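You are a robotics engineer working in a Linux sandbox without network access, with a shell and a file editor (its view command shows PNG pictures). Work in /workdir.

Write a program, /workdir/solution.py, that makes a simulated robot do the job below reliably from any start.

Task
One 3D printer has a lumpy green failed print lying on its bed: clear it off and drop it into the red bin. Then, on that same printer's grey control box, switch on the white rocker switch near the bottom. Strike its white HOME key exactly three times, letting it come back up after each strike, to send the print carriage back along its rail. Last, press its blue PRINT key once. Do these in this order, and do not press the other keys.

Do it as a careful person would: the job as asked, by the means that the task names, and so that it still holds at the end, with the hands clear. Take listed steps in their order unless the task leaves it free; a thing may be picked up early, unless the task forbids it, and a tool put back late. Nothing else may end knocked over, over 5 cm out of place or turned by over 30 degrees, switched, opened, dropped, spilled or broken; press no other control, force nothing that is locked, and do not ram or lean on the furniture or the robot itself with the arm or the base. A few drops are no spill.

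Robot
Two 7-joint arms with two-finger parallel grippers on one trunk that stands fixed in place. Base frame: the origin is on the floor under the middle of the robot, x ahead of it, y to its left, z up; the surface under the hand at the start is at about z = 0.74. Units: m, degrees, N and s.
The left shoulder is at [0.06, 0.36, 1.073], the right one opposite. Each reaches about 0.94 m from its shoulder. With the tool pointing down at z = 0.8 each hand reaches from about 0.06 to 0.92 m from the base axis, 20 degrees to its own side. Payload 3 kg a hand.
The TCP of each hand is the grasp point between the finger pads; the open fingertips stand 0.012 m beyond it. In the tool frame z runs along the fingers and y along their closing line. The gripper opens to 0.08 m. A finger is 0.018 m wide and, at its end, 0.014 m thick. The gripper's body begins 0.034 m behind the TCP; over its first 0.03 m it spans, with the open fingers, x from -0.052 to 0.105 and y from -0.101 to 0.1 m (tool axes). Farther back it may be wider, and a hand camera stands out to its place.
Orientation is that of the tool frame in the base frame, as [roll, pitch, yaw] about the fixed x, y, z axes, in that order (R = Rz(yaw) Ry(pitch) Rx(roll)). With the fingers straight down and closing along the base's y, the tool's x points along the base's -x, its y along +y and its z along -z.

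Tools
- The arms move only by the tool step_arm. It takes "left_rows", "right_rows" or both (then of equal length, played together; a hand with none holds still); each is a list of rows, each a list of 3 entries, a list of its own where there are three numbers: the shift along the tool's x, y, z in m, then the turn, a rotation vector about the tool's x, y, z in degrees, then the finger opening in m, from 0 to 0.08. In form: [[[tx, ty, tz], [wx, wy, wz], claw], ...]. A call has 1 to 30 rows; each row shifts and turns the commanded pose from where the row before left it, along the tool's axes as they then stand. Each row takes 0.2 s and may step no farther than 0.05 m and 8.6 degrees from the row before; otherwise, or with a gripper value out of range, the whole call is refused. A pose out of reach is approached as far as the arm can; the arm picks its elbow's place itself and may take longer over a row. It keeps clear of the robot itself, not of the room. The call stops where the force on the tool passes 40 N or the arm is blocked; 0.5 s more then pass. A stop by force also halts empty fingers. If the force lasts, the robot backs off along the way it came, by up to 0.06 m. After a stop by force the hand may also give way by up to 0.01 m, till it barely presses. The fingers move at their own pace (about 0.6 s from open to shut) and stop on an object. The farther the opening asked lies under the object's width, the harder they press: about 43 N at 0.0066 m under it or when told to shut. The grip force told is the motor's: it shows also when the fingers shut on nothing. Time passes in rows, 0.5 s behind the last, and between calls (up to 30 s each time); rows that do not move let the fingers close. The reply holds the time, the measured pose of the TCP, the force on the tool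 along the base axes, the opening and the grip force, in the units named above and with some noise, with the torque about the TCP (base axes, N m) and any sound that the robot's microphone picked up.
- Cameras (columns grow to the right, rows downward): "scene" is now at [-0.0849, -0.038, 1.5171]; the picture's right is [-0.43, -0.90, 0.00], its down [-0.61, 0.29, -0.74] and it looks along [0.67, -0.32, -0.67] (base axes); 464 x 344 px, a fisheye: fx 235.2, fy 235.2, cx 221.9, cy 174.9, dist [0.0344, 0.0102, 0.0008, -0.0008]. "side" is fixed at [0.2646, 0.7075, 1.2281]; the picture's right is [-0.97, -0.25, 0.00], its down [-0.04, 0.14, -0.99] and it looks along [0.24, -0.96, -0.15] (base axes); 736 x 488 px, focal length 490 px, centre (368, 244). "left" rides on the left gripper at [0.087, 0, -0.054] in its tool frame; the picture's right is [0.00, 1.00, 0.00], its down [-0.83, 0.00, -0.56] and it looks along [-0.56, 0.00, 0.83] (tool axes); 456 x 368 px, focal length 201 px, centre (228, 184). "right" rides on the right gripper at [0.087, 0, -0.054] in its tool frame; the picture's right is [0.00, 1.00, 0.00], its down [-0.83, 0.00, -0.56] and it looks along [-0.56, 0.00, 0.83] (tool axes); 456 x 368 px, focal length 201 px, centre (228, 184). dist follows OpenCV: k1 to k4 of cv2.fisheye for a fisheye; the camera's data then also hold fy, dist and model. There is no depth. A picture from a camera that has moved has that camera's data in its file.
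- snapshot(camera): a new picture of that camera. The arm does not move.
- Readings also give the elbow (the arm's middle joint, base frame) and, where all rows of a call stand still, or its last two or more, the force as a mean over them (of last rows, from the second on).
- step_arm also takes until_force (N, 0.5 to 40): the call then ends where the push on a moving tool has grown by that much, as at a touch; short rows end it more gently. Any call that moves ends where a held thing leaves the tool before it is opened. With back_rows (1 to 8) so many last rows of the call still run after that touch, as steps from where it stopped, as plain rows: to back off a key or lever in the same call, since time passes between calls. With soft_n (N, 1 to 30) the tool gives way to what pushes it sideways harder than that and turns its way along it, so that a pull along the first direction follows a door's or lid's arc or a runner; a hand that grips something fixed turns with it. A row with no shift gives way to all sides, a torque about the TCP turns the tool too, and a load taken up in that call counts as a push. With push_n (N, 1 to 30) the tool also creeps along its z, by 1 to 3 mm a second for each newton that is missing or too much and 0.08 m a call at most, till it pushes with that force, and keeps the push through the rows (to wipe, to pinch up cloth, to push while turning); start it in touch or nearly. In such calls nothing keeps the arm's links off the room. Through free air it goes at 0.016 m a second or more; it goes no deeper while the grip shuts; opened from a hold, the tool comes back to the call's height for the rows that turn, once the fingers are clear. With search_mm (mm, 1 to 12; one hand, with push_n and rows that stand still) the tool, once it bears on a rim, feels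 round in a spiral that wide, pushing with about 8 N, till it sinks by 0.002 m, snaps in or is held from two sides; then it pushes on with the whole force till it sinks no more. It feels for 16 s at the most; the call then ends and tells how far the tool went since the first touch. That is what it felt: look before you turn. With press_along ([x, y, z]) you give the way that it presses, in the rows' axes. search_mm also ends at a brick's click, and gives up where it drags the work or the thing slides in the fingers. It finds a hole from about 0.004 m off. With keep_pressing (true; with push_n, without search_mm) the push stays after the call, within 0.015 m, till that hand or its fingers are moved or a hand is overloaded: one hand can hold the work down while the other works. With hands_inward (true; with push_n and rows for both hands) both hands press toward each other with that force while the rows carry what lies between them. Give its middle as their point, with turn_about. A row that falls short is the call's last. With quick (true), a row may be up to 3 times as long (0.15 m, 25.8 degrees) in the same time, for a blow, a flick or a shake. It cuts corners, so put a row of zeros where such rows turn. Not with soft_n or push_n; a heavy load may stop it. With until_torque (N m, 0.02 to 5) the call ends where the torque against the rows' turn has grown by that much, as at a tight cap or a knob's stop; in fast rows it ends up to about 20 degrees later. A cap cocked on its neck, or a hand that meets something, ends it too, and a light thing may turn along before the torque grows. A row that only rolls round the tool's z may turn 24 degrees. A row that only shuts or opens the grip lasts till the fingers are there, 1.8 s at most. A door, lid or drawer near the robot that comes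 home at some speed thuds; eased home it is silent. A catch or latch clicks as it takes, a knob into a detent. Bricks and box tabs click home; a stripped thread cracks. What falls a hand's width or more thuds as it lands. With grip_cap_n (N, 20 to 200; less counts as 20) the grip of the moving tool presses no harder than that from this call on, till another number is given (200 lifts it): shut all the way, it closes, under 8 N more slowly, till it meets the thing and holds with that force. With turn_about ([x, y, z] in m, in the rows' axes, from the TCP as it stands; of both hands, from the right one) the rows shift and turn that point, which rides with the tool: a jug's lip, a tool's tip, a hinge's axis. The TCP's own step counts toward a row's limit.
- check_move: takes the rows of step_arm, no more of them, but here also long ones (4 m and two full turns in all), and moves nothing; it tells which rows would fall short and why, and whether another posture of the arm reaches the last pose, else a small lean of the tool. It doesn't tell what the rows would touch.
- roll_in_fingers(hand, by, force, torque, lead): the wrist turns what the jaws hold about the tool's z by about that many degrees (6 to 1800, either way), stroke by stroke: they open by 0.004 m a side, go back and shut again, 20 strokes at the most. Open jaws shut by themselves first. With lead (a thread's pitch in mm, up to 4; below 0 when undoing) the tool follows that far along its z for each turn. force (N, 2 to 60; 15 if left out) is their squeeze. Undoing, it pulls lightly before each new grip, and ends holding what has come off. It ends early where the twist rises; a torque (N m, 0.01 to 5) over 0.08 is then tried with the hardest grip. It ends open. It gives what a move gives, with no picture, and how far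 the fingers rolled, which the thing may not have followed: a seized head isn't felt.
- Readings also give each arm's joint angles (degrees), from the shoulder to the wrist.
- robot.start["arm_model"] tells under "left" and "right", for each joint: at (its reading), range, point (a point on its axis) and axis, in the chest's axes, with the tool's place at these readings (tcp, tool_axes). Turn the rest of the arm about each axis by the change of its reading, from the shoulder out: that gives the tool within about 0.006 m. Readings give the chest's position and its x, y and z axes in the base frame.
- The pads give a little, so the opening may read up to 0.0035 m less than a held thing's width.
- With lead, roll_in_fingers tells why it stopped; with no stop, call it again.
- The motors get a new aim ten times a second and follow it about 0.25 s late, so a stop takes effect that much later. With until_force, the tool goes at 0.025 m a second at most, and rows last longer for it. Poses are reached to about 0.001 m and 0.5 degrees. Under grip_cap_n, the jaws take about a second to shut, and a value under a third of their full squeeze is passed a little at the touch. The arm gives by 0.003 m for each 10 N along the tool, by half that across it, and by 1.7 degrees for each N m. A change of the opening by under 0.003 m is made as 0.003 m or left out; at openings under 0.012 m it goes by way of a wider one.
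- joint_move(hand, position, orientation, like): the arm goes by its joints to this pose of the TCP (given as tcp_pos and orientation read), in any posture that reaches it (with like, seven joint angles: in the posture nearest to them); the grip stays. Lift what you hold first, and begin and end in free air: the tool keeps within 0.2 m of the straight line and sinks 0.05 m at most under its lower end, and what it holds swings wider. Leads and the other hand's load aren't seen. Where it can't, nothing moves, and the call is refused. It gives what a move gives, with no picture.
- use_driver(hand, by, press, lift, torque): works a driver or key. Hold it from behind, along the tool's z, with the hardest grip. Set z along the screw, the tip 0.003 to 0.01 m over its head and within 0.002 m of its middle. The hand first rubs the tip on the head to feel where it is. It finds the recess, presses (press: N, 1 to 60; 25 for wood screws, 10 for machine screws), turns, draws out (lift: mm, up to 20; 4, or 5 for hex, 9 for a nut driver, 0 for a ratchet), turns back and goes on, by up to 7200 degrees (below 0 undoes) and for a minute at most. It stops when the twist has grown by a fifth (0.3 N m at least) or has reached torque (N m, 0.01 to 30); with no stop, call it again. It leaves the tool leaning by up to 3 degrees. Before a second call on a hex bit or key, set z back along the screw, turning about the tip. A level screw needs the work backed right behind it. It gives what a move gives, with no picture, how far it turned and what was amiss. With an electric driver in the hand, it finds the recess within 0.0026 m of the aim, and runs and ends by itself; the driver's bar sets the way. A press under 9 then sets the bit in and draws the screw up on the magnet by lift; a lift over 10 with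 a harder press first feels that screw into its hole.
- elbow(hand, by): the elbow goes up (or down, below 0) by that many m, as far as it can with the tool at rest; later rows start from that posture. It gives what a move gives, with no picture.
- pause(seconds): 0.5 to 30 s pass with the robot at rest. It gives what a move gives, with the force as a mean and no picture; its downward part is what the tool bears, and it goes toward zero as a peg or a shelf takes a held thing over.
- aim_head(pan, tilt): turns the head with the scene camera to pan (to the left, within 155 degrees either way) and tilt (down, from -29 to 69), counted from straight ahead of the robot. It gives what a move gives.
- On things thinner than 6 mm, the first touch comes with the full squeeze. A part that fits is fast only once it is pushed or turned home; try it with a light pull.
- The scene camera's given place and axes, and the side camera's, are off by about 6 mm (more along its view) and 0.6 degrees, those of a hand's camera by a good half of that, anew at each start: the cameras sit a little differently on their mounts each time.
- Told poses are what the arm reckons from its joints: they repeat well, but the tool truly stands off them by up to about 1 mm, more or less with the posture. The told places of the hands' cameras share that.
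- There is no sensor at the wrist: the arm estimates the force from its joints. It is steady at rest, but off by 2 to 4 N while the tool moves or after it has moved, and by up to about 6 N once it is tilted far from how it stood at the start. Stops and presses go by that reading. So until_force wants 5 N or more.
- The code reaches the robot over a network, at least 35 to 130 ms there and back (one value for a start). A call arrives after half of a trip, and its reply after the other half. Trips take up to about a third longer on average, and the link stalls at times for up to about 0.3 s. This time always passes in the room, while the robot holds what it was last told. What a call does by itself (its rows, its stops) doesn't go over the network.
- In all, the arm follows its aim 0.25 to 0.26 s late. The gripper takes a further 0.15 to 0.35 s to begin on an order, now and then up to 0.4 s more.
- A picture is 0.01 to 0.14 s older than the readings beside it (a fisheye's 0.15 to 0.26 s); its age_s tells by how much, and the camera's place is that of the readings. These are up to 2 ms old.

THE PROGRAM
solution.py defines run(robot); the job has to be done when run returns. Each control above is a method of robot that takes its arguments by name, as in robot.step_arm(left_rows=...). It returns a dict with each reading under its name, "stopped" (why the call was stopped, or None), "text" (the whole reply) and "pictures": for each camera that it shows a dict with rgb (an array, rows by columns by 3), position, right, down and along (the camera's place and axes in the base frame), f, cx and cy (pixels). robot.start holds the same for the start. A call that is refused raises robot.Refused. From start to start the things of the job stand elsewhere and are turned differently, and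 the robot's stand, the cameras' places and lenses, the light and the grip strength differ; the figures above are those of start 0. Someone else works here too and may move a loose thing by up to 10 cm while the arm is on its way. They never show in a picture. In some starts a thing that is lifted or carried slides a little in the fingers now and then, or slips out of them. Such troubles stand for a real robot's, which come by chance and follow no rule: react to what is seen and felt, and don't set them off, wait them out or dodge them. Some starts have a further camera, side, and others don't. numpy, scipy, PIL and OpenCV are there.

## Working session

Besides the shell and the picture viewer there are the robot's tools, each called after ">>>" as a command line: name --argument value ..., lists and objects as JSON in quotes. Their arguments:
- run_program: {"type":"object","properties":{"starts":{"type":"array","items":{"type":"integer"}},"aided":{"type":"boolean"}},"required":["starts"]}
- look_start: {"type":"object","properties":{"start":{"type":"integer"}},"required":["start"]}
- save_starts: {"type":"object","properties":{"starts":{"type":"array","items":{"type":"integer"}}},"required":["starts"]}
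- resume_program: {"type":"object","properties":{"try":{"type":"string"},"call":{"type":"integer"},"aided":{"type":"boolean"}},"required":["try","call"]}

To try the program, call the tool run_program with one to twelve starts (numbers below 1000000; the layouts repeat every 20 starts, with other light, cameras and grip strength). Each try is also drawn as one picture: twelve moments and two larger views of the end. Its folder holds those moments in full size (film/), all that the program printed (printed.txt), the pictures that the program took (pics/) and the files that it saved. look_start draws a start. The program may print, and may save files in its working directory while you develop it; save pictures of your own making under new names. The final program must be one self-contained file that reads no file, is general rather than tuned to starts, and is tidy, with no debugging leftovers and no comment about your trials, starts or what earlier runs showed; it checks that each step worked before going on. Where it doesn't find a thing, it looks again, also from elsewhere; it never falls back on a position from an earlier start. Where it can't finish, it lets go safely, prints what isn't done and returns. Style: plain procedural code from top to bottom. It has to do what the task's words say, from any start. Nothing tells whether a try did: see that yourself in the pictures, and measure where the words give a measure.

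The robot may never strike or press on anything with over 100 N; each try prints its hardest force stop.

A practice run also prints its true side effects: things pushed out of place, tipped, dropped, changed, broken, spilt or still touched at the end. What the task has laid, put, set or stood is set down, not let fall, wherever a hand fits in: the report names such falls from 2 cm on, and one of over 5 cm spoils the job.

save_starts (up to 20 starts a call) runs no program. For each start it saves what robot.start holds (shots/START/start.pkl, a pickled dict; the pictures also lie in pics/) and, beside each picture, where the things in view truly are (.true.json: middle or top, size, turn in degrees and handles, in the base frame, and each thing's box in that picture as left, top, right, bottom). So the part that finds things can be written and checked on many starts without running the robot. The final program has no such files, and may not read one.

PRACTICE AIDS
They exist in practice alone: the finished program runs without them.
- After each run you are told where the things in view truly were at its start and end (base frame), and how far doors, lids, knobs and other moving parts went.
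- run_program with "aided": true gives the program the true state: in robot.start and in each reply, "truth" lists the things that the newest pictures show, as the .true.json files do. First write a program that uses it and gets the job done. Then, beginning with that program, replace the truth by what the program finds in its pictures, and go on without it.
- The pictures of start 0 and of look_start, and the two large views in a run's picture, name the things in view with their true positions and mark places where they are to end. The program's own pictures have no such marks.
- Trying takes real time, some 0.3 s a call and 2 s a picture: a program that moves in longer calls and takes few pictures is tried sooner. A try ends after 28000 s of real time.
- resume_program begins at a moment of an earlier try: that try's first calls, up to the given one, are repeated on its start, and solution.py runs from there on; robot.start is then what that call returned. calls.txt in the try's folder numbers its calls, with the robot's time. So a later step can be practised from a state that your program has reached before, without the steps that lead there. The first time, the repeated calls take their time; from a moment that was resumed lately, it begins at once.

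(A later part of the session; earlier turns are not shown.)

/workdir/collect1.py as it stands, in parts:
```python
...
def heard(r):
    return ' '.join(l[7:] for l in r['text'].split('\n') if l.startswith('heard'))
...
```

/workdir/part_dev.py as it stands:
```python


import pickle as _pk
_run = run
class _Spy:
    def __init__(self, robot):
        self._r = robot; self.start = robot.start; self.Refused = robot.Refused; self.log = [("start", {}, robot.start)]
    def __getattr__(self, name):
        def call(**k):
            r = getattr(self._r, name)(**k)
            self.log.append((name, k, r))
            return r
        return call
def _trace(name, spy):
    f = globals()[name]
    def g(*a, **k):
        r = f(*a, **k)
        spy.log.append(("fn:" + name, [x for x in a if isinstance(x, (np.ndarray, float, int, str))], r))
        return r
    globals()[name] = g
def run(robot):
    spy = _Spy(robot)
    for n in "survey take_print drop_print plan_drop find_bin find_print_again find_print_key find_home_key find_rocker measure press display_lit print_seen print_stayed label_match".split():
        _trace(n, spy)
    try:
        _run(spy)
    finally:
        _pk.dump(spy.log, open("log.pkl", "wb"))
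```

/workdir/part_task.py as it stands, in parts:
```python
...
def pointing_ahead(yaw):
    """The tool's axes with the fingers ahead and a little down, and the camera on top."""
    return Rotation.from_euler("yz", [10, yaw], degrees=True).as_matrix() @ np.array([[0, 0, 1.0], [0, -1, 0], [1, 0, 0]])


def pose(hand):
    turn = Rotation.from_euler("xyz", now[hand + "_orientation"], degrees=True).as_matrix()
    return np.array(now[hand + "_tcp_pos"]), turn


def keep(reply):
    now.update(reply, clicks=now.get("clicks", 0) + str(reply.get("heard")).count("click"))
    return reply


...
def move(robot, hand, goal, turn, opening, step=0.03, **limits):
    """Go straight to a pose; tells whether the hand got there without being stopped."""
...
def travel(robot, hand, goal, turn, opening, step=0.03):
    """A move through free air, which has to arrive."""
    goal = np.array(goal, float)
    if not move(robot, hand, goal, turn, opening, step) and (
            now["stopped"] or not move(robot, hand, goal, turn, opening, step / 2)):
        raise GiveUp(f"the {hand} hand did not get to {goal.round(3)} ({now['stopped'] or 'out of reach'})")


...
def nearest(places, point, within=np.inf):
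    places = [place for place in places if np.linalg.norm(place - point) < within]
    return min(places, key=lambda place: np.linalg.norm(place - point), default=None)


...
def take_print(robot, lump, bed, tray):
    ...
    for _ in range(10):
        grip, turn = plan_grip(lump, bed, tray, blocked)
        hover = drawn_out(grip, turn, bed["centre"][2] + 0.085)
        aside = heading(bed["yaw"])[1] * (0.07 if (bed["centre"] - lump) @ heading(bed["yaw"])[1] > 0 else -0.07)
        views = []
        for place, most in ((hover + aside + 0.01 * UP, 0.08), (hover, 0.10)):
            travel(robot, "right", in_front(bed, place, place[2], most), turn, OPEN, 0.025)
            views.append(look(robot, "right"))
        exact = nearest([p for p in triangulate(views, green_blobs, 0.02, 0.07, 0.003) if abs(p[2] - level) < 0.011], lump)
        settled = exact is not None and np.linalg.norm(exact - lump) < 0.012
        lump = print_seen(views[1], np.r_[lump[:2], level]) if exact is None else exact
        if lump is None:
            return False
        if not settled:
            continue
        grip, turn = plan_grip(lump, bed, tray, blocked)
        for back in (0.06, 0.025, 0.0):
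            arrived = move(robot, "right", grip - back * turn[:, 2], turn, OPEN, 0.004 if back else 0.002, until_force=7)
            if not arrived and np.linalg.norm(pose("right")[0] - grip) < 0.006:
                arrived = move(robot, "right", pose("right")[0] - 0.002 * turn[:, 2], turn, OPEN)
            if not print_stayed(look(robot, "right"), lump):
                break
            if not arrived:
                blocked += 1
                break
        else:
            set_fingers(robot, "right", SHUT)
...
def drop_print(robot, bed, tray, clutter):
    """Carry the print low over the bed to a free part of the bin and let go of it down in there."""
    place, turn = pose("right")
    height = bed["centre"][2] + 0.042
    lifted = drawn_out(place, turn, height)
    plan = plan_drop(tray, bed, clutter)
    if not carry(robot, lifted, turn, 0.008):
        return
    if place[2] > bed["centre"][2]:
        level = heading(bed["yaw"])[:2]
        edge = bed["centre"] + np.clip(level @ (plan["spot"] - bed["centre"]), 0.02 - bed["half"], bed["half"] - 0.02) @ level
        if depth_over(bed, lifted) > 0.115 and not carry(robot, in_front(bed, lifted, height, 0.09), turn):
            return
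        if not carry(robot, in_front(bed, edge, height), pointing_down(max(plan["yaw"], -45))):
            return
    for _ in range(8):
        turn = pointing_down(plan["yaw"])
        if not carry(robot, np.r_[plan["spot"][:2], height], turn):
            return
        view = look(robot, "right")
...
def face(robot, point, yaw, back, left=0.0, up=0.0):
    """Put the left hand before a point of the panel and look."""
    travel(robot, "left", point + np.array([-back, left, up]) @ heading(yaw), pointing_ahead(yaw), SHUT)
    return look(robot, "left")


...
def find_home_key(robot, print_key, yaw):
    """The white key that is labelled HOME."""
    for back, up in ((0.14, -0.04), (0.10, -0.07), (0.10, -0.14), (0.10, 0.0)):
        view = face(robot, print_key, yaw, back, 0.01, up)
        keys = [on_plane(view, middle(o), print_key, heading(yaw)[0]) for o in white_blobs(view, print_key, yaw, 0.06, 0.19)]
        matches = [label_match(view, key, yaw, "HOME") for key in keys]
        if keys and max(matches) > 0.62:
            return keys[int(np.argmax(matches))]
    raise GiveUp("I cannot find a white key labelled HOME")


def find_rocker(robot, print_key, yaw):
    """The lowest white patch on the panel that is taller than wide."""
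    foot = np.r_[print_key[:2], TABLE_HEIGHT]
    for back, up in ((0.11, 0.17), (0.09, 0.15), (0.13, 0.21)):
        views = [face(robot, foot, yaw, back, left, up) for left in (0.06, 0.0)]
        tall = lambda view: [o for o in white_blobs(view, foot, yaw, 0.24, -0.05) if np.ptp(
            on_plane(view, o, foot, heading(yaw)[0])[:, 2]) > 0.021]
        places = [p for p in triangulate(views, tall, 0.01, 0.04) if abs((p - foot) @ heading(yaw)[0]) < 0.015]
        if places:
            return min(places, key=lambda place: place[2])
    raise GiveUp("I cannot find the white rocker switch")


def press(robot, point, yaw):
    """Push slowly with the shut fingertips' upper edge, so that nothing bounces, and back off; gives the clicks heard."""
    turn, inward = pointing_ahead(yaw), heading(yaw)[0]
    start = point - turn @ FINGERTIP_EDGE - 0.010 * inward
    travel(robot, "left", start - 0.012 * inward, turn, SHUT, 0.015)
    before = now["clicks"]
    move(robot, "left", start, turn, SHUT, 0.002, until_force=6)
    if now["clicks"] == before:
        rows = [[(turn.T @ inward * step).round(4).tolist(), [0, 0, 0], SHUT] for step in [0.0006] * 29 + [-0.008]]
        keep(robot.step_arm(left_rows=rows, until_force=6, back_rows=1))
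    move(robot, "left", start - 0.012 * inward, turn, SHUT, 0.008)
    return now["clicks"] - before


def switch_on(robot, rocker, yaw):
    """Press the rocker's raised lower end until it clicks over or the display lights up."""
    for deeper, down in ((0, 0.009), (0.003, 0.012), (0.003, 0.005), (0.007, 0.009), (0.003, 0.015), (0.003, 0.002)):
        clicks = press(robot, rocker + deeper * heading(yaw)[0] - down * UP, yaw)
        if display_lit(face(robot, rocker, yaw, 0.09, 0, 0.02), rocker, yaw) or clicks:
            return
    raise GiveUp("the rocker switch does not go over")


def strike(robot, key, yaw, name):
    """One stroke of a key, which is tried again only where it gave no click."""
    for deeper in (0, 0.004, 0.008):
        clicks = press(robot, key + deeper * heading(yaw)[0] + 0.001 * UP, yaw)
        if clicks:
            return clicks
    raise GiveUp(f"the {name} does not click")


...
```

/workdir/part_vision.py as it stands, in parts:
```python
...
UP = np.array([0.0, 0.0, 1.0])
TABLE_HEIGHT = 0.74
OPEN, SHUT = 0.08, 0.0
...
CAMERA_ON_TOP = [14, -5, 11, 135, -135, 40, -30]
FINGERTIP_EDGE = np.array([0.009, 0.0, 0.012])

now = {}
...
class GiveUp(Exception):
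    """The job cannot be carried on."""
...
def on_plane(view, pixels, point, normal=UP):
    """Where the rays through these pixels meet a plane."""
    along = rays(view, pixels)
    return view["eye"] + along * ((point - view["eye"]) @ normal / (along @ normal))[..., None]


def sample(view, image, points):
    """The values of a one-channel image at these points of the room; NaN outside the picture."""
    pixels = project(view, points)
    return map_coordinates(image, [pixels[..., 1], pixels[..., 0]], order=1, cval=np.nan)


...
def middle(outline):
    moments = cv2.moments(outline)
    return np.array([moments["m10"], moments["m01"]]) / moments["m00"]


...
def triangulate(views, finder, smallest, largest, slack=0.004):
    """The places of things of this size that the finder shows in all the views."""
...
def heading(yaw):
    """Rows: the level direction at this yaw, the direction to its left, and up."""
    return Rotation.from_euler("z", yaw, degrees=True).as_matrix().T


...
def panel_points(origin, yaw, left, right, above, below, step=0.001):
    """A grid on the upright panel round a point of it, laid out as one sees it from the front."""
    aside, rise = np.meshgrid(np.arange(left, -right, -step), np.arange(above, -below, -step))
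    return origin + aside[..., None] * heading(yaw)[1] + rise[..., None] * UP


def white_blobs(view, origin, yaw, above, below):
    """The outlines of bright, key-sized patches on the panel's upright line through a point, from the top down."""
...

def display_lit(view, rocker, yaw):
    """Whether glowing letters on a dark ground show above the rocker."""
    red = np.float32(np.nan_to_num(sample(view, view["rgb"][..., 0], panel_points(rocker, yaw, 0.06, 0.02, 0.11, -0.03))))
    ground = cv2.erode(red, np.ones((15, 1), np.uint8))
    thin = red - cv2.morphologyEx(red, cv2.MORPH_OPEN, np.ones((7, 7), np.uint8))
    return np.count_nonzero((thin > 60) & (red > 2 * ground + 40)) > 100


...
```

View /workdir/v/a.png

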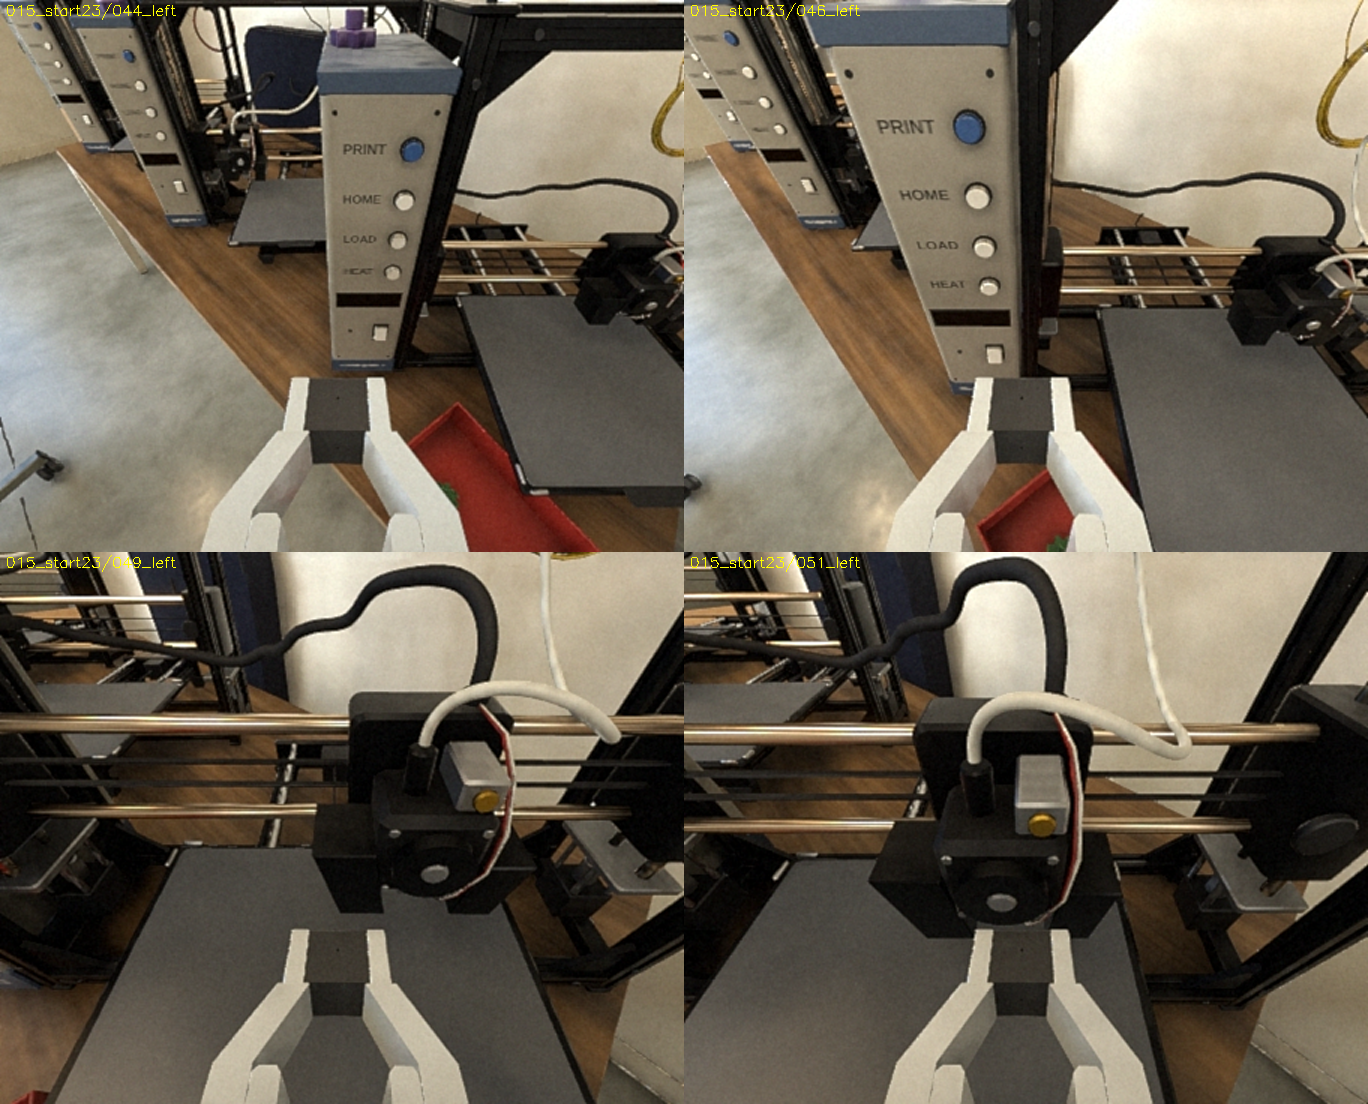

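```bash
cd /workdir && cat > exp1.py <<'E'

def run(robot):
    keep(robot.start)
    yaw=-0.6227; key=np.array([0.664,0.0836,1.1007])
    inward = heading(yaw)[0]
    def K():
        l=[t['now'] for t in now.get('truth',[]) if t['name']=='near printer home button']
        return l[0]*1000 if l else np.nan
    for name,pitch,dyaw,tip,op in (("edge",10,0,[0.009,0,0.012],0),("flat",0,0,[0,0,0.012],0),("corner",10,10,[0.009,0.014,0.012],0),("oneflat",0,0,[0,0.017,0.012],0.02),("oneedge",10,0,[0.009,0.017,0.012],0.02)):
        turn=Rotation.from_euler("yz",[pitch,yaw+dyaw],degrees=True).as_matrix()@np.array([[0,0,1.0],[0,-1,0],[1,0,0]])
        start = key - turn @ np.array(tip) - 0.006 * inward
        R=lambda steps:[[(turn.T @ inward * s).round(4).tolist(), [0,0,0], op] for s in steps]
        def go(steps,**k):
            b=now["clicks"]; keep(robot.step_arm(left_rows=R(steps),**k)); return now["clicks"]-b
        X=lambda: (pose("left")[0]-start)@inward*1000
        move(robot,"left",start-0.02*inward,turn,op,0.01); move(robot,"left",start,turn,op,0.004)
        keep(robot.snapshot(camera="left"))
        print(name)
        go([0.004])
        for i in range(9):
            c=go([0.001]); s="  x%.1f c%d F%.1f k%.1f:"%(X(),c,now["left_contact_force"][0],K())
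            if K()>0.05:
                for j in range(6):
                    b=now["clicks"]; keep(robot.pause(seconds=0.5)); s+=" %.1f/%.1f%s"%(X(),K(),"*"*(now["clicks"]-b))
            print(s)
            if now["left_contact_force"][0]<-7: break
        print("  back",go([-0.01]))
E
cat part_vision.py part_task.py exp1.py > solution.py
```

```text
(no output)
```

>>> resume_program --try "015_start24" --call 82 --aided true

```text
start 24: the program ran to its end; ended at 373 s after 264 calls; force stops 0; side effects: none; picture: runs/017_start24/film.png
truly, at the start (base frame, m): failed print middle [0.569, -0.165, 0.848], turned -45.0 degrees; failed bin middle [0.406, -0.107, 0.77], turned -8.0 degrees; near printer power switch middle [0.666, 0.087, 0.875], turned to -7.0 degrees (shut -7.0, open 7.0); near printer home button middle [0.668, 0.083, 1.1], slid to -0.0 (shut 0.0, open 0.003); near printer print button middle [0.668, 0.083, 1.15], slid to -0.0 (shut 0.0, open 0.003); printed knob middle [0.738, 0.087, 1.224], turned -71.0 degrees; near printer load button middle [0.668, 0.083, 1.05], slid to -0.0 (shut 0.0, open 0.003); near printer heat button middle [0.668, 0.083, 1.0], slid to -0.0 (shut 0.0, open 0.003); near printer guide tube middle [0.778, -0.332, 1.101]
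truly, at the end (base frame, m): failed print middle [0.389, -0.061, 0.755], turned -55.0 degrees; failed bin middle [0.406, -0.107, 0.77], turned -8.0 degrees; near printer power switch middle [0.666, 0.087, 0.875], turned to 7.0 degrees (shut -7.0, open 7.0); near printer home button middle [0.668, 0.083, 1.1], slid to -0.0 (shut 0.0, open 0.003); near printer print button middle [0.668, 0.083, 1.15], slid to -0.0 (shut 0.0, open 0.003); near printer load button middle [0.668, 0.083, 1.05], slid to -0.0 (shut 0.0, open 0.003); near printer heat button middle [0.668, 0.083, 1.0], slid to -0.0 (shut 0.0, open 0.003); printed knob middle [0.738, 0.087, 1.224], turned -71.0 degrees; near printer print head middle [0.72, -0.08, 0.933], slid to -0.0001 (shut 0.0, open 0.3); near printer cable loom middle [0.875, -0.081, 0.993]; near printer guide tube middle [0.769, -0.228, 1.102]; near printer gantry middle [0.742, -0.223, 0.945], slid to -0.0002 (shut 0.0, open 0.2); build sheet middle [0.617, -0.221, 0.835], turned -91.0 degrees; near printer bed middle [0.625, -0.221, 0.825], slid to 0.001 (shut -0.01, open 0.2); failed print middle [0.395, -0.189, 0.755], turned -5.0 degrees; failed print middle [0.343, -0.181, 0.755], turned -11.0 degrees
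truly, parts that move: near printer power switch turns from -7 (shut) to 7 (open) degrees: -7 at the start, -7 to 7 on the way, 7 at the end; near printer home button slides from 0 (shut) to 3 (open) mm: -0 at the start, -0 to 3 on the way, -0 at the end; near printer print button slides from 0 (shut) to 3 (open) mm: -0 at the start, -0 to -0 on the way, -0 at the end; near printer load button slides from 0 (shut) to 3 (open) mm: -0 at the start, -0 to -0 on the way, -0 at the end; near printer heat button slides from 0 (shut) to 3 (open) mm: -0 at the start, -0 to -0 on the way, -0 at the end; near printer print head slides from 0 (shut) to 300 (open) mm: -0.1 at the start, -29.2 to -0.1 on the way, -0.1 at the end; near printer gantry slides from 0 (shut) to 200 (open) mm: -0.2 at the start, -19.8 to -0.2 on the way, -0.2 at the end; near printer bed slides from -10 (shut) to 200 (open) mm: 1 at the start, 1 to 189.8 on the way, 1 at the end
4/0.8 6.4/0.8 6.4/0.8 6.4/0.8 6.4/0.8
  x7.5 c1 F-0.8 k1.9: 7.5/1.9 7.5/1.9 7.5/1.9 7.5/1.9 7.5/1.9 7.5/1.9
  x8.3 c0 F-1.1 k2.6: 8.3/2.5 8.3/2.5 8.3/2.5 8.3/2.5 8.3/2.5 8.3/2.5
  x8.8 c0 F-3.4 k3.0: 8.8/3.0 8.8/3.0 8.8/3.0 8.8/3.0 8.8/3.0 8.8/3.0
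  x8.7 c0 F-4.8 k3.0: 8.7/3.0 8.7/3.0 8.7/3.0 8.7/3.0 8.7/3.0 8.7/3.0
  x8.7 c0 F-7.2 k3.0: 8.7/3.0 8.7/3.0 8.7/3.0 8.7/3.0 8.7/3.0 8.7/3.0
  back 0
flat
  x4.9 c0 F0.0 k-0.0:
  x5.7 c0 F-0.3 k0.1: 5.6/0.0 5.6/0.0 5.6/0.0 5.6/0.0 5.6/0.0 5.6/0.0
  x6.3 c0 F-0.6 k0.7: 6.2/0.6 6.2/0.6 6.2/0.6 6.2/0.6 6.2/0.6 6.2/0.6
  x7.3 c0 F-1.0 k1.7: 7.2/1.6 7.2/1.6 7.2/1.6 7.2/1.6 7.2/1.6 7.2/1.6
  x7.6 c1 F-1.8 k2.0: 7.7/2.0 7.7/2.1 7.7/2.4 7.7/2.3 7.7/2.3 7.7/2.3
  x8.6 c0 F-3.4 k3.0: 8.6/3.0 8.6/3.0 8.6/3.0 8.6/3.0 8.6/3.0 8.6/3.0
  x8.7 c0 F-5.1 k3.0: 8.7/3.0 8.7/3.0 8.7/3.0 8.7/3.0 8.7/3.0 8.7/3.0
  x8.7 c0 F-7.8 k3.0: 8.7/3.0 8.7/3.0 8.7/3.0 8.7/3.0 8.7/3.0 8.7/3.0
  back 0
corner
  x5.0 c0 F0.3 k-0.0:
  x5.7 c0 F-0.5 k-0.0:
  x6.5 c0 F-1.0 k0.6: 6.5/0.6 6.5/0.6 6.5/0.6 6.5/0.6 6.5/0.6 6.5/0.6
  x7.4 c0 F-1.0 k1.4: 7.3/1.4 7.3/1.4 7.3/1.4 7.3/1.4 7.3/1.4 7.3/1.4
  x8.7 c1 F-2.6 k2.6: 8.7/2.6 8.7/2.6 8.7/2.6 8.7/2.6 8.7/2.6 8.7/2.6
  x9.2 c0 F-3.2 k3.0: 9.2/3.0 9.2/3.0 9.2/3.0 9.2/3.0 9.2/3.0 9.2/3.0
  x9.9 c0 F-5.1 k3.0: 9.9/3.0 9.9/3.0 9.9/3.0 9.9/3.0 9.9/3.0 9.9/3.0
  x10.1 c0 F-5.6 k3.0: 10.1/3.0 10.1/3.0 10.1/3.0 10.1/3.0 10.1/3.0 10.1/3.0
  x10.5 c0 F-7.8 k3.0: 10.4/3.0 10.4/3.0 10.4/3.0 10.4/3.0 10.4/3.0 10.4/3.0
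  back 0
oneflat
  x4.5 c0 F-0.5 k-0.0:
  x5.3 c0 F-0.8 k-0.0:
  x6.1 c0 F-1.6 k0.5: 6.1/0.6 6.1/0.6 6.1/0.6 6.1/0.6 6.1/0.6 6.1/0.6
  x7.2 c0 F-2.2 k1.4: 7.1/1.3 7.1/1.3 7.1/1.3 7.1/1.3 7.1/1.3 7.1/1.3
  x8.1 c1 F-3.5 k2.7: 8.2/2.8 8.2/2.8 8.2/2.8 8.2/2.8 8.2/2.8 8.2/2.8
  x8.2 c0 F-3.2 k2.8: 8.2/2.8 8.2/2.8 8.2/2.8 8.2/2.8 8.2/2.8 8.2/2.8
  x8.4 c0 F-6.0 k3.0: 8.4/3.0 8.4/3.0 8.4/3.0 8.4/3.0 8.4/3.0 8.4/3.0
  x8.5 c0 F-8.8 k3.0: 8.5/3.0 8.5/3.0 8.5/3.0 8.5/3.0 8.5/3.0 8.5/3.0
  back 0
oneedge
  x5.3 c0 F0.1 k-0.0:
  x6.1 c0 F-0.4 k0.2: 6.2/0.3 6.2/0.3 6.2/0.3 6.2/0.3 6.2/0.3 6.2/0.3
  x6.7 c0 F-1.7 k1.0: 6.7/1.0 6.7/1.0 6.7/1.0 6.7/1.0 6.7/1.0 6.7/1.0
  x7.6 c1 F-2.1 k1.9: 7.7/2.0 7.7/2.0 7.7/2.0 7.7/2.0 7.7/2.0 7.7/2.0
  x8.4 c0 F-2.4 k2.6: 8.4/2.6 8.4/2.6 8.4/2.6 8.4/2.6 8.4/2.6 8.4/2.6
  x8.9 c0 F-5.3 k3.0: 8.9/3.0 8.9/3.0 8.9/3.0 8.9/3.0 8.9/3.0 8.9/3.0
  x9.0 c0 F-6.2 k3.0: 9.0/3.0 9.0/3.0 9.0/3.0 9.0/3.0 9.0/3.0 9.0/3.0
  x9.1 c0 F-8.7 k3.0: 9.1/3.0 9.1/3.0 9.1/3.0 9.1/3.0 9.1/3.0 9.1/3.0
  back 0
```

```bash
cd /workdir && cat > exp1.py <<'E'

def run(robot):
    keep(robot.start)
    yaw=-0.6227; key=np.array([0.664,0.0836,1.1007])
    inward = heading(yaw)[0]
    G=(("edge",10,0,[0.009,0,0.012],0),("flat",0,0,[0,0,0.012],0),("corner+",10,10,[0.009,0.013,0.012],0),("corner-",10,-10,[0.009,-0.013,0.012],0),
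       ("side",0,10,[0,0.013,0.012],0),("oneflat",0,0,[0,0.017,0.012],0.02),("oneedge",10,0,[0.009,0.017,0.012],0.02),("edge25",25,0,[0.009,0,0.012],0))
    for name,pitch,dyaw,tip,op in G:
        turn=Rotation.from_euler("yz",[pitch,yaw+dyaw],degrees=True).as_matrix()@np.array([[0,0,1.0],[0,-1,0],[1,0,0]])
        start = key - turn @ np.array(tip) - 0.008 * inward
        R=lambda steps:[[(turn.T @ inward * s).round(4).tolist(), [0,0,0], op] for s in steps]
        def go(steps,**k):
            b=now["clicks"]; keep(robot.step_arm(left_rows=R(steps),**k)); return now["clicks"]-b
        move(robot,"left",start-0.02*inward,turn,op,0.01)
        s=""
        for i in range(36):
            if i%3==0: move(robot,"left",start-np.random.rand()*0.002*inward+np.r_[0,np.random.uniform(-.0015,.0015,2)],turn,op,0.006)
            s+=str(go([0.004]*6+[-0.012],until_force=6,back_rows=1))
        print(name,s)
E
cat part_vision.py part_task.py exp1.py > solution.py
```

```text
(no output)
```

>>> resume_program --try "015_start24" --call 82 --aided true

```text
start 24: the program ran to its end; ended at 828 s after 392 calls; force stops 27, the hardest at 40 N; side effects: none; picture: runs/018_start24/film.png
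truly, at the start (base frame, m): failed print middle [0.569, -0.165, 0.848], turned -45.0 degrees; failed bin middle [0.406, -0.107, 0.77], turned -8.0 degrees; near printer power switch middle [0.666, 0.087, 0.875], turned to -7.0 degrees (shut -7.0, open 7.0); near printer home button middle [0.668, 0.083, 1.1], slid to -0.0 (shut 0.0, open 0.003); near printer print button middle [0.668, 0.083, 1.15], slid to -0.0 (shut 0.0, open 0.003); printed knob middle [0.738, 0.087, 1.224], turned -71.0 degrees; near printer load button middle [0.668, 0.083, 1.05], slid to -0.0 (shut 0.0, open 0.003); near printer heat button middle [0.668, 0.083, 1.0], slid to -0.0 (shut 0.0, open 0.003); near printer guide tube middle [0.778, -0.332, 1.101]
truly, at the end (base frame, m): failed print middle [0.389, -0.061, 0.755], turned -55.0 degrees; failed bin middle [0.406, -0.107, 0.77], turned -8.0 degrees; near printer power switch middle [0.666, 0.087, 0.875], turned to 7.0 degrees (shut -7.0, open 7.0); near printer home button middle [0.668, 0.083, 1.1], slid to -0.0 (shut 0.0, open 0.003); near printer print button middle [0.668, 0.083, 1.15], slid to -0.0 (shut 0.0, open 0.003); near printer load button middle [0.668, 0.083, 1.05], slid to -0.0 (shut 0.0, open 0.003); near printer heat button middle [0.668, 0.083, 1.0], slid to -0.0 (shut 0.0, open 0.003); printed knob middle [0.738, 0.087, 1.224], turned -71.0 degrees; near printer print head middle [0.72, -0.08, 0.933], slid to -0.0001 (shut 0.0, open 0.3); near printer cable loom middle [0.875, -0.081, 0.993]; near printer guide tube middle [0.769, -0.228, 1.102]; near printer gantry middle [0.742, -0.223, 0.945], slid to -0.0002 (shut 0.0, open 0.2); build sheet middle [0.646, -0.221, 0.835], turned -90.0 degrees; near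 printer bed middle [0.652, -0.221, 0.825], slid to 0.0279 (shut -0.01, open 0.2); failed print middle [0.395, -0.189, 0.755], turned -5.0 degrees; failed print middle [0.343, -0.181, 0.755], turned -11.0 degrees
truly, parts that move: near printer power switch turns from -7 (shut) to 7 (open) degrees: -7 at the start, -7 to 7 on the way, 7 at the end; near printer home button slides from 0 (shut) to 3 (open) mm: -0 at the start, -0 to 3 on the way, -0 at the end; near printer print button slides from 0 (shut) to 3 (open) mm: -0 at the start, -0 to -0 on the way, -0 at the end; near printer load button slides from 0 (shut) to 3 (open) mm: -0 at the start, -0 to -0 on the way, -0 at the end; near printer heat button slides from 0 (shut) to 3 (open) mm: -0 at the start, -0 to -0 on the way, -0 at the end; near printer print head slides from 0 (shut) to 300 (open) mm: -0.1 at the start, -29.2 to -0.1 on the way, -0.1 at the end; near printer gantry slides from 0 (shut) to 200 (open) mm: -0.2 at the start, -19.8 to -0.2 on the way, -0.2 at the end; near printer bed slides from -10 (shut) to 200 (open) mm: 1 at the start, 0.8 to 189.8 on the way, 27.9 at the end
edge 111114201201201211111111111111112111
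flat 120111111111111112111202112202201120
corner+ 111111111111211111111111111111111111
corner- 111111111111111111111111111111111111
side 111111111111111112111111111111111111
oneflat 112111111111110201111111110111210111
oneedge 111111111111111111111111101111112111
edge25 111111111301401122101112111111111111
```

```bash
cd /workdir && cat > exp1.py <<'E'

def run(robot):
    keep(robot.start)
    yaw=-0.6227; key=np.array([0.664,0.0836,1.1007])
    inward = heading(yaw)[0]
    C=(10,-10,[0.009,-0.013,0.012],0); E=(10,0,[0.009,0,0.012],0)
    G=(("corner slow hard",C,0.0006,20,30),("edge slow hard",E,0.0006,20,30),("corner fast",C,0.004,6,72),("corner mid",C,0.0015,5,72),("corner slow",C,0.0006,5,72))
    for name,(pitch,dyaw,tip,op),v,F,n in G:
        turn=Rotation.from_euler("yz",[pitch,yaw+dyaw],degrees=True).as_matrix()@np.array([[0,0,1.0],[0,-1,0],[1,0,0]])
        start = key - turn @ np.array(tip) - 0.004 * inward
        R=lambda steps:[[(turn.T @ inward * s).round(4).tolist(), [0,0,0], op] for s in steps]
        def go(steps,**k):
            b=now["clicks"]; keep(robot.step_arm(left_rows=R(steps),**k)); return now["clicks"]-b
        move(robot,"left",start-0.02*inward,turn,op,0.01)
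        s=""
        for i in range(n):
            if i%3==0 or now["stopped"]: move(robot,"left",start-np.random.rand()*0.002*inward+np.r_[0,np.random.uniform(-.003,.003,2)],turn,op,0.006)
            s+=str(go([v]*min(29,int(0.024/v))+[-0.008],until_force=F,back_rows=1))+("!" if now["stopped"] else "")
        print(name,s)
E
cat part_vision.py part_task.py exp1.py > solution.py
```

```text
(no output)
```

>>> resume_program --try "015_start24" --call 82 --aided true

```text
start 24: the program ran to its end; ended at 1244 s after 374 calls; force stops 0; side effects: none; picture: runs/019_start24/film.png
truly, at the start (base frame, m): failed print middle [0.569, -0.165, 0.848], turned -45.0 degrees; failed bin middle [0.406, -0.107, 0.77], turned -8.0 degrees; near printer power switch middle [0.666, 0.087, 0.875], turned to -7.0 degrees (shut -7.0, open 7.0); near printer home button middle [0.668, 0.083, 1.1], slid to -0.0 (shut 0.0, open 0.003); near printer print button middle [0.668, 0.083, 1.15], slid to -0.0 (shut 0.0, open 0.003); printed knob middle [0.738, 0.087, 1.224], turned -71.0 degrees; near printer load button middle [0.668, 0.083, 1.05], slid to -0.0 (shut 0.0, open 0.003); near printer heat button middle [0.668, 0.083, 1.0], slid to -0.0 (shut 0.0, open 0.003); near printer guide tube middle [0.778, -0.332, 1.101]
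truly, at the end (base frame, m): failed print middle [0.389, -0.061, 0.755], turned -55.0 degrees; failed bin middle [0.406, -0.107, 0.77], turned -8.0 degrees; near printer power switch middle [0.666, 0.087, 0.875], turned to 7.0 degrees (shut -7.0, open 7.0); near printer home button middle [0.668, 0.083, 1.1], slid to -0.0 (shut 0.0, open 0.003); near printer print button middle [0.668, 0.083, 1.15], slid to -0.0 (shut 0.0, open 0.003); near printer load button middle [0.668, 0.083, 1.05], slid to -0.0 (shut 0.0, open 0.003); near printer heat button middle [0.668, 0.083, 1.0], slid to -0.0 (shut 0.0, open 0.003); printed knob middle [0.738, 0.087, 1.224], turned -71.0 degrees; near printer print head middle [0.72, -0.051, 0.914], slid to -0.0292 (shut 0.0, open 0.3); near printer cable loom middle [0.874, -0.069, 0.983]; near printer guide tube middle [0.768, -0.213, 1.101]; near printer gantry middle [0.742, -0.223, 0.925], slid to -0.0198 (shut 0.0, open 0.2); failed print middle [0.395, -0.189, 0.755], turned -5.0 degrees; build sheet middle [0.787, -0.223, 0.835], turned -90.0 degrees; near printer bed middle [0.795, -0.223, 0.825], slid to 0.1711 (shut -0.01, open 0.2); failed print middle [0.343, -0.181, 0.755], turned -11.0 degrees
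truly, parts that move: near printer power switch turns from -7 (shut) to 7 (open) degrees: -7 at the start, -7 to 7 on the way, 7 at the end; near printer home button slides from 0 (shut) to 3 (open) mm: -0 at the start, -0 to 3 on the way, -0 at the end; near printer print button slides from 0 (shut) to 3 (open) mm: -0 at the start, -0 to -0 on the way, -0 at the end; near printer load button slides from 0 (shut) to 3 (open) mm: -0 at the start, -0 to -0 on the way, -0 at the end; near printer heat button slides from 0 (shut) to 3 (open) mm: -0 at the start, -0 to -0 on the way, -0 at the end; near printer print head slides from 0 (shut) to 300 (open) mm: -0.1 at the start, -29.2 to -0.1 on the way, -29.2 at the end; near printer gantry slides from 0 (shut) to 200 (open) mm: -0.2 at the start, -19.8 to -0.2 on the way, -19.8 at the end; near printer bed slides from -10 (shut) to 200 (open) mm: 1 at the start, 0.8 to 189.8 on the way, 171.1 at the end
corner slow hard 1011011111011011011011011011!11
edge slow hard 111111112111111111111111111111
corner fast 111111111111111111112111111111111111111111111111111111111111111111111111
corner mid 111111111111111110111111111111111111111111111111111111111111111111111110
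corner slow 111111111111101111111111111110111111111111111111111111101111111111111111
```

```bash
cd /workdir && python3 - <<'E'
s=open('part_task.py').read()
old=s[s.index("def press(robot"):s.index("def switch_on")]
new='''def press(robot, point, yaw):
    """Push slowly with one corner of a fingertip, so that nothing bounces, and back off; gives the clicks heard."""
    turn, inward = pointing_ahead(yaw - 10), heading(yaw)[0]
    start = point - turn @ FINGERTIP_CORNER - 0.010 * inward
    travel(robot, "left", start - 0.012 * inward, turn, SHUT, 0.015)
    before = now["clicks"]
    move(robot, "left", start, turn, SHUT, 0.002, until_force=6)
    if now["clicks"] == before:
        rows = [[(turn.T @ inward * step).round(4).tolist(), [0, 0, 0], SHUT] for step in [0.0007] * 29 + [-0.01]]
        keep(robot.step_arm(left_rows=rows, until_force=6, back_rows=1))
    move(robot, "left", start - 0.012 * inward, turn, SHUT, 0.008)
    return now["clicks"] - before


'''
s=s.replace(old,new).replace('key + deeper * heading(yaw)[0] + 0.001 * UP','key + deeper * heading(yaw)[0]')
open('part_task.py','w').write(s)
s=open('part_vision.py').read()
s=s.replace("FINGERTIP_EDGE = np.array([0.009, 0.0, 0.012])","FINGERTIP_CORNER = np.array([0.009, -0.012, 0.012])")
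open('part_vision.py','w').write(s)
E
cat > exp1.py <<'E'

def run(robot):
    keep(robot.start)
    yaw=-0.6227; key=np.array([0.664,0.0836,1.1007])
    turn, inward = pointing_ahead(yaw - 10), heading(yaw)[0]
    start = key - turn @ FINGERTIP_CORNER - 0.005 * inward
    move(robot,"left",start-0.02*inward,turn,SHUT,0.01)
    s="";D=[]
    for i in range(130):
        off=np.r_[-np.random.rand()*0.002,np.random.uniform(-.003,.003,2)]
        move(robot,"left",start+off,turn,SHUT,0.006)
        f0=now["left_contact_force"]
        rows = [[(turn.T @ inward * step).round(4).tolist(), [0, 0, 0], SHUT] for step in [0.0007] * 29 + [-0.01]]
        b=now["clicks"]; keep(robot.step_arm(left_rows=rows, until_force=6, back_rows=1)); c=now["clicks"]-b
        d=(pose("left")[0]-start)@inward*1000+5
        s+=str(c);D.append(d)
        if c!=1: print(i,c,off.round(4),"depth %.1f"%d,f0,[l for l in now["text"].split("\n") if "touch" in l])
    print(s); print(np.percentile(D,[0,5,50,95,100]))
E
cat part_vision.py part_task.py exp1.py > solution.py
```

```text
(no output)
```

>>> resume_program --try "015_start24" --call 82 --aided true

```text
start 24: the program ran to its end; ended at 820 s after 261 calls; force stops 0; side effects: none; picture: runs/020_start24/film.png
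truly, at the start (base frame, m): failed print middle [0.569, -0.165, 0.848], turned -45.0 degrees; failed bin middle [0.406, -0.107, 0.77], turned -8.0 degrees; near printer power switch middle [0.666, 0.087, 0.875], turned to -7.0 degrees (shut -7.0, open 7.0); near printer home button middle [0.668, 0.083, 1.1], slid to -0.0 (shut 0.0, open 0.003); near printer print button middle [0.668, 0.083, 1.15], slid to -0.0 (shut 0.0, open 0.003); printed knob middle [0.738, 0.087, 1.224], turned -71.0 degrees; near printer load button middle [0.668, 0.083, 1.05], slid to -0.0 (shut 0.0, open 0.003); near printer heat button middle [0.668, 0.083, 1.0], slid to -0.0 (shut 0.0, open 0.003); near printer guide tube middle [0.778, -0.332, 1.101]
truly, at the end (base frame, m): failed print middle [0.389, -0.061, 0.755], turned -55.0 degrees; failed bin middle [0.406, -0.107, 0.77], turned -8.0 degrees; near printer power switch middle [0.666, 0.087, 0.875], turned to 7.0 degrees (shut -7.0, open 7.0); near printer home button middle [0.668, 0.083, 1.1], slid to -0.0 (shut 0.0, open 0.003); near printer print button middle [0.668, 0.083, 1.15], slid to -0.0 (shut 0.0, open 0.003); near printer load button middle [0.668, 0.083, 1.05], slid to -0.0 (shut 0.0, open 0.003); near printer heat button middle [0.668, 0.083, 1.0], slid to -0.0 (shut 0.0, open 0.003); printed knob middle [0.738, 0.087, 1.224], turned -71.0 degrees; near printer print head middle [0.72, -0.051, 0.919], slid to -0.0292 (shut 0.0, open 0.3); near printer cable loom middle [0.874, -0.07, 0.986]; near printer guide tube middle [0.768, -0.213, 1.102]; near printer gantry middle [0.742, -0.223, 0.931], slid to -0.0142 (shut 0.0, open 0.2); failed print middle [0.395, -0.189, 0.755], turned -5.0 degrees; failed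 print middle [0.343, -0.181, 0.755], turned -11.0 degrees; build sheet middle [0.807, -0.223, 0.835], turned -91.0 degrees; near printer bed middle [0.814, -0.223, 0.825], slid to 0.1898 (shut -0.01, open 0.2)
truly, parts that move: near printer power switch turns from -7 (shut) to 7 (open) degrees: -7 at the start, -7 to 7 on the way, 7 at the end; near printer home button slides from 0 (shut) to 3 (open) mm: -0 at the start, -0 to -0 on the way, -0 at the end; near printer print button slides from 0 (shut) to 3 (open) mm: -0 at the start, -0 to -0 on the way, -0 at the end; near printer load button slides from 0 (shut) to 3 (open) mm: -0 at the start, -0 to -0 on the way, -0 at the end; near printer heat button slides from 0 (shut) to 3 (open) mm: -0 at the start, -0 to -0 on the way, -0 at the end; near printer print head slides from 0 (shut) to 300 (open) mm: -0.1 at the start, -29.2 to -0.1 on the way, -29.2 at the end; near printer gantry slides from 0 (shut) to 200 (open) mm: -0.2 at the start, -19.8 to -0.2 on the way, -14.2 at the end; near printer bed slides from -10 (shut) to 200 (open) mm: 1 at the start, 1 to 189.8 on the way, 189.8 at the end
1111111111111111111111111111111111111111111111111111111111111111111111111111111111111111111111111111111111111111111111111111111111
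[1.64936778 2.78505838 3.46556341 4.18600816 4.652451  ]
```

```bash
cd /workdir && python3 - <<'E'
s=open('part_task.py').read()
def rep(a,b):
    global s
    assert s.count(a)==1,(a,s.count(a))
    s=s.replace(a,b)
rep('''    return Rotation.from_euler("yz", [10, yaw], degrees=True).as_matrix() @ np.array([[0, 0, 1.0], [0, -1, 0], [1, 0, 0]])
''','''    level = np.array([[0.0, 0.0, 1.0], [0.0, -1.0, 0.0], [1.0, 0.0, 0.0]])
    return Rotation.from_euler("yz", [10, yaw], degrees=True).as_matrix() @ level
''')
rep('''        exact = nearest([p for p in triangulate(views, green_blobs, 0.02, 0.07, 0.003) if abs(p[2] - level) < 0.011], lump)
''','''        found = triangulate(views, green_blobs, 0.02, 0.07, 0.003)
        exact = nearest([point for point in found if abs(point[2] - level) < 0.011], lump)
''')
rep('''            arrived = move(robot, "right", grip - back * turn[:, 2], turn, OPEN, 0.004 if back else 0.002, until_force=7)
''','''            step = 0.004 if back else 0.002
            arrived = move(robot, "right", grip - back * turn[:, 2], turn, OPEN, step, until_force=7)
''')
rep('''        level = heading(bed["yaw"])[:2]
        edge = bed["centre"] + np.clip(level @ (plan["spot"] - bed["centre"]), 0.02 - bed["half"], bed["half"] - 0.02) @ level
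''','''        level, inner = heading(bed["yaw"])[:2], bed["half"] - 0.02
        edge = bed["centre"] + np.clip(level @ (plan["spot"] - bed["centre"]), -inner, inner) @ level
''')
rep('''        keys = [on_plane(view, middle(o), print_key, heading(yaw)[0]) for o in white_blobs(view, print_key, yaw, 0.06, 0.19)]
''','''        keys = [on_plane(view, middle(outline), print_key, heading(yaw)[0])
                for outline in white_blobs(view, print_key, yaw, 0.06, 0.19)]
''')
a=s.index("def find_rocker"); b=s.index("def press(robot")
s=s[:a]+'''def find_rocker(robot, key, yaw):
    """The lowest white patch under this key that is taller than a key."""
    foot = np.r_[key[:2], TABLE_HEIGHT]
    for back, up in ((0.11, 0.17), (0.09, 0.15), (0.13, 0.21)):
        views = [face(robot, foot, yaw, back, left, up) for left in (0.06, 0.0)]
        found = triangulate(views, lambda view: tall_blobs(view, foot, yaw), 0.01, 0.04)
        places = [point for point in found if abs((point - foot) @ heading(yaw)[0]) < 0.015]
        if places:
            return min(places, key=lambda place: place[2])
    raise GiveUp("I cannot find the white rocker switch")


'''+s[b:]
open('part_task.py','w').write(s)
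s=open('part_vision.py').read()
rep('''def display_lit(view, rocker, yaw):
    """Whether glowing letters on a dark ground show above the rocker."""
    red = np.float32(np.nan_to_num(sample(view, view["rgb"][..., 0], panel_points(rocker, yaw, 0.06, 0.02, 0.11, -0.03))))
''','''def tall_blobs(view, foot, yaw):
    """The bright patches on the panel's lower part that are taller than a key."""
    return [outline for outline in white_blobs(view, foot, yaw, 0.24, -0.05)
            if np.ptp(on_plane(view, outline, foot, heading(yaw)[0])[:, 2]) > 0.021]


def display_lit(view, rocker, yaw):
    """Whether glowing letters on a dark ground show above the rocker."""
    points = panel_points(rocker, yaw, 0.06, 0.02, 0.11, -0.03)
    red = np.float32(np.nan_to_num(sample(view, view["rgb"][..., 0], points)))
''')
open('part_vision.py','w').write(s)
E
cat part_vision.py part_task.py | awk 'length>120{print NR": "length}'; cat part_vision.py part_task.py part_dev.py > solution.py; python3 -m pyflakes solution.py 2>&1 | head; python3 -c "import solution"
```

```text
python3.13: No module named pyflakes
```

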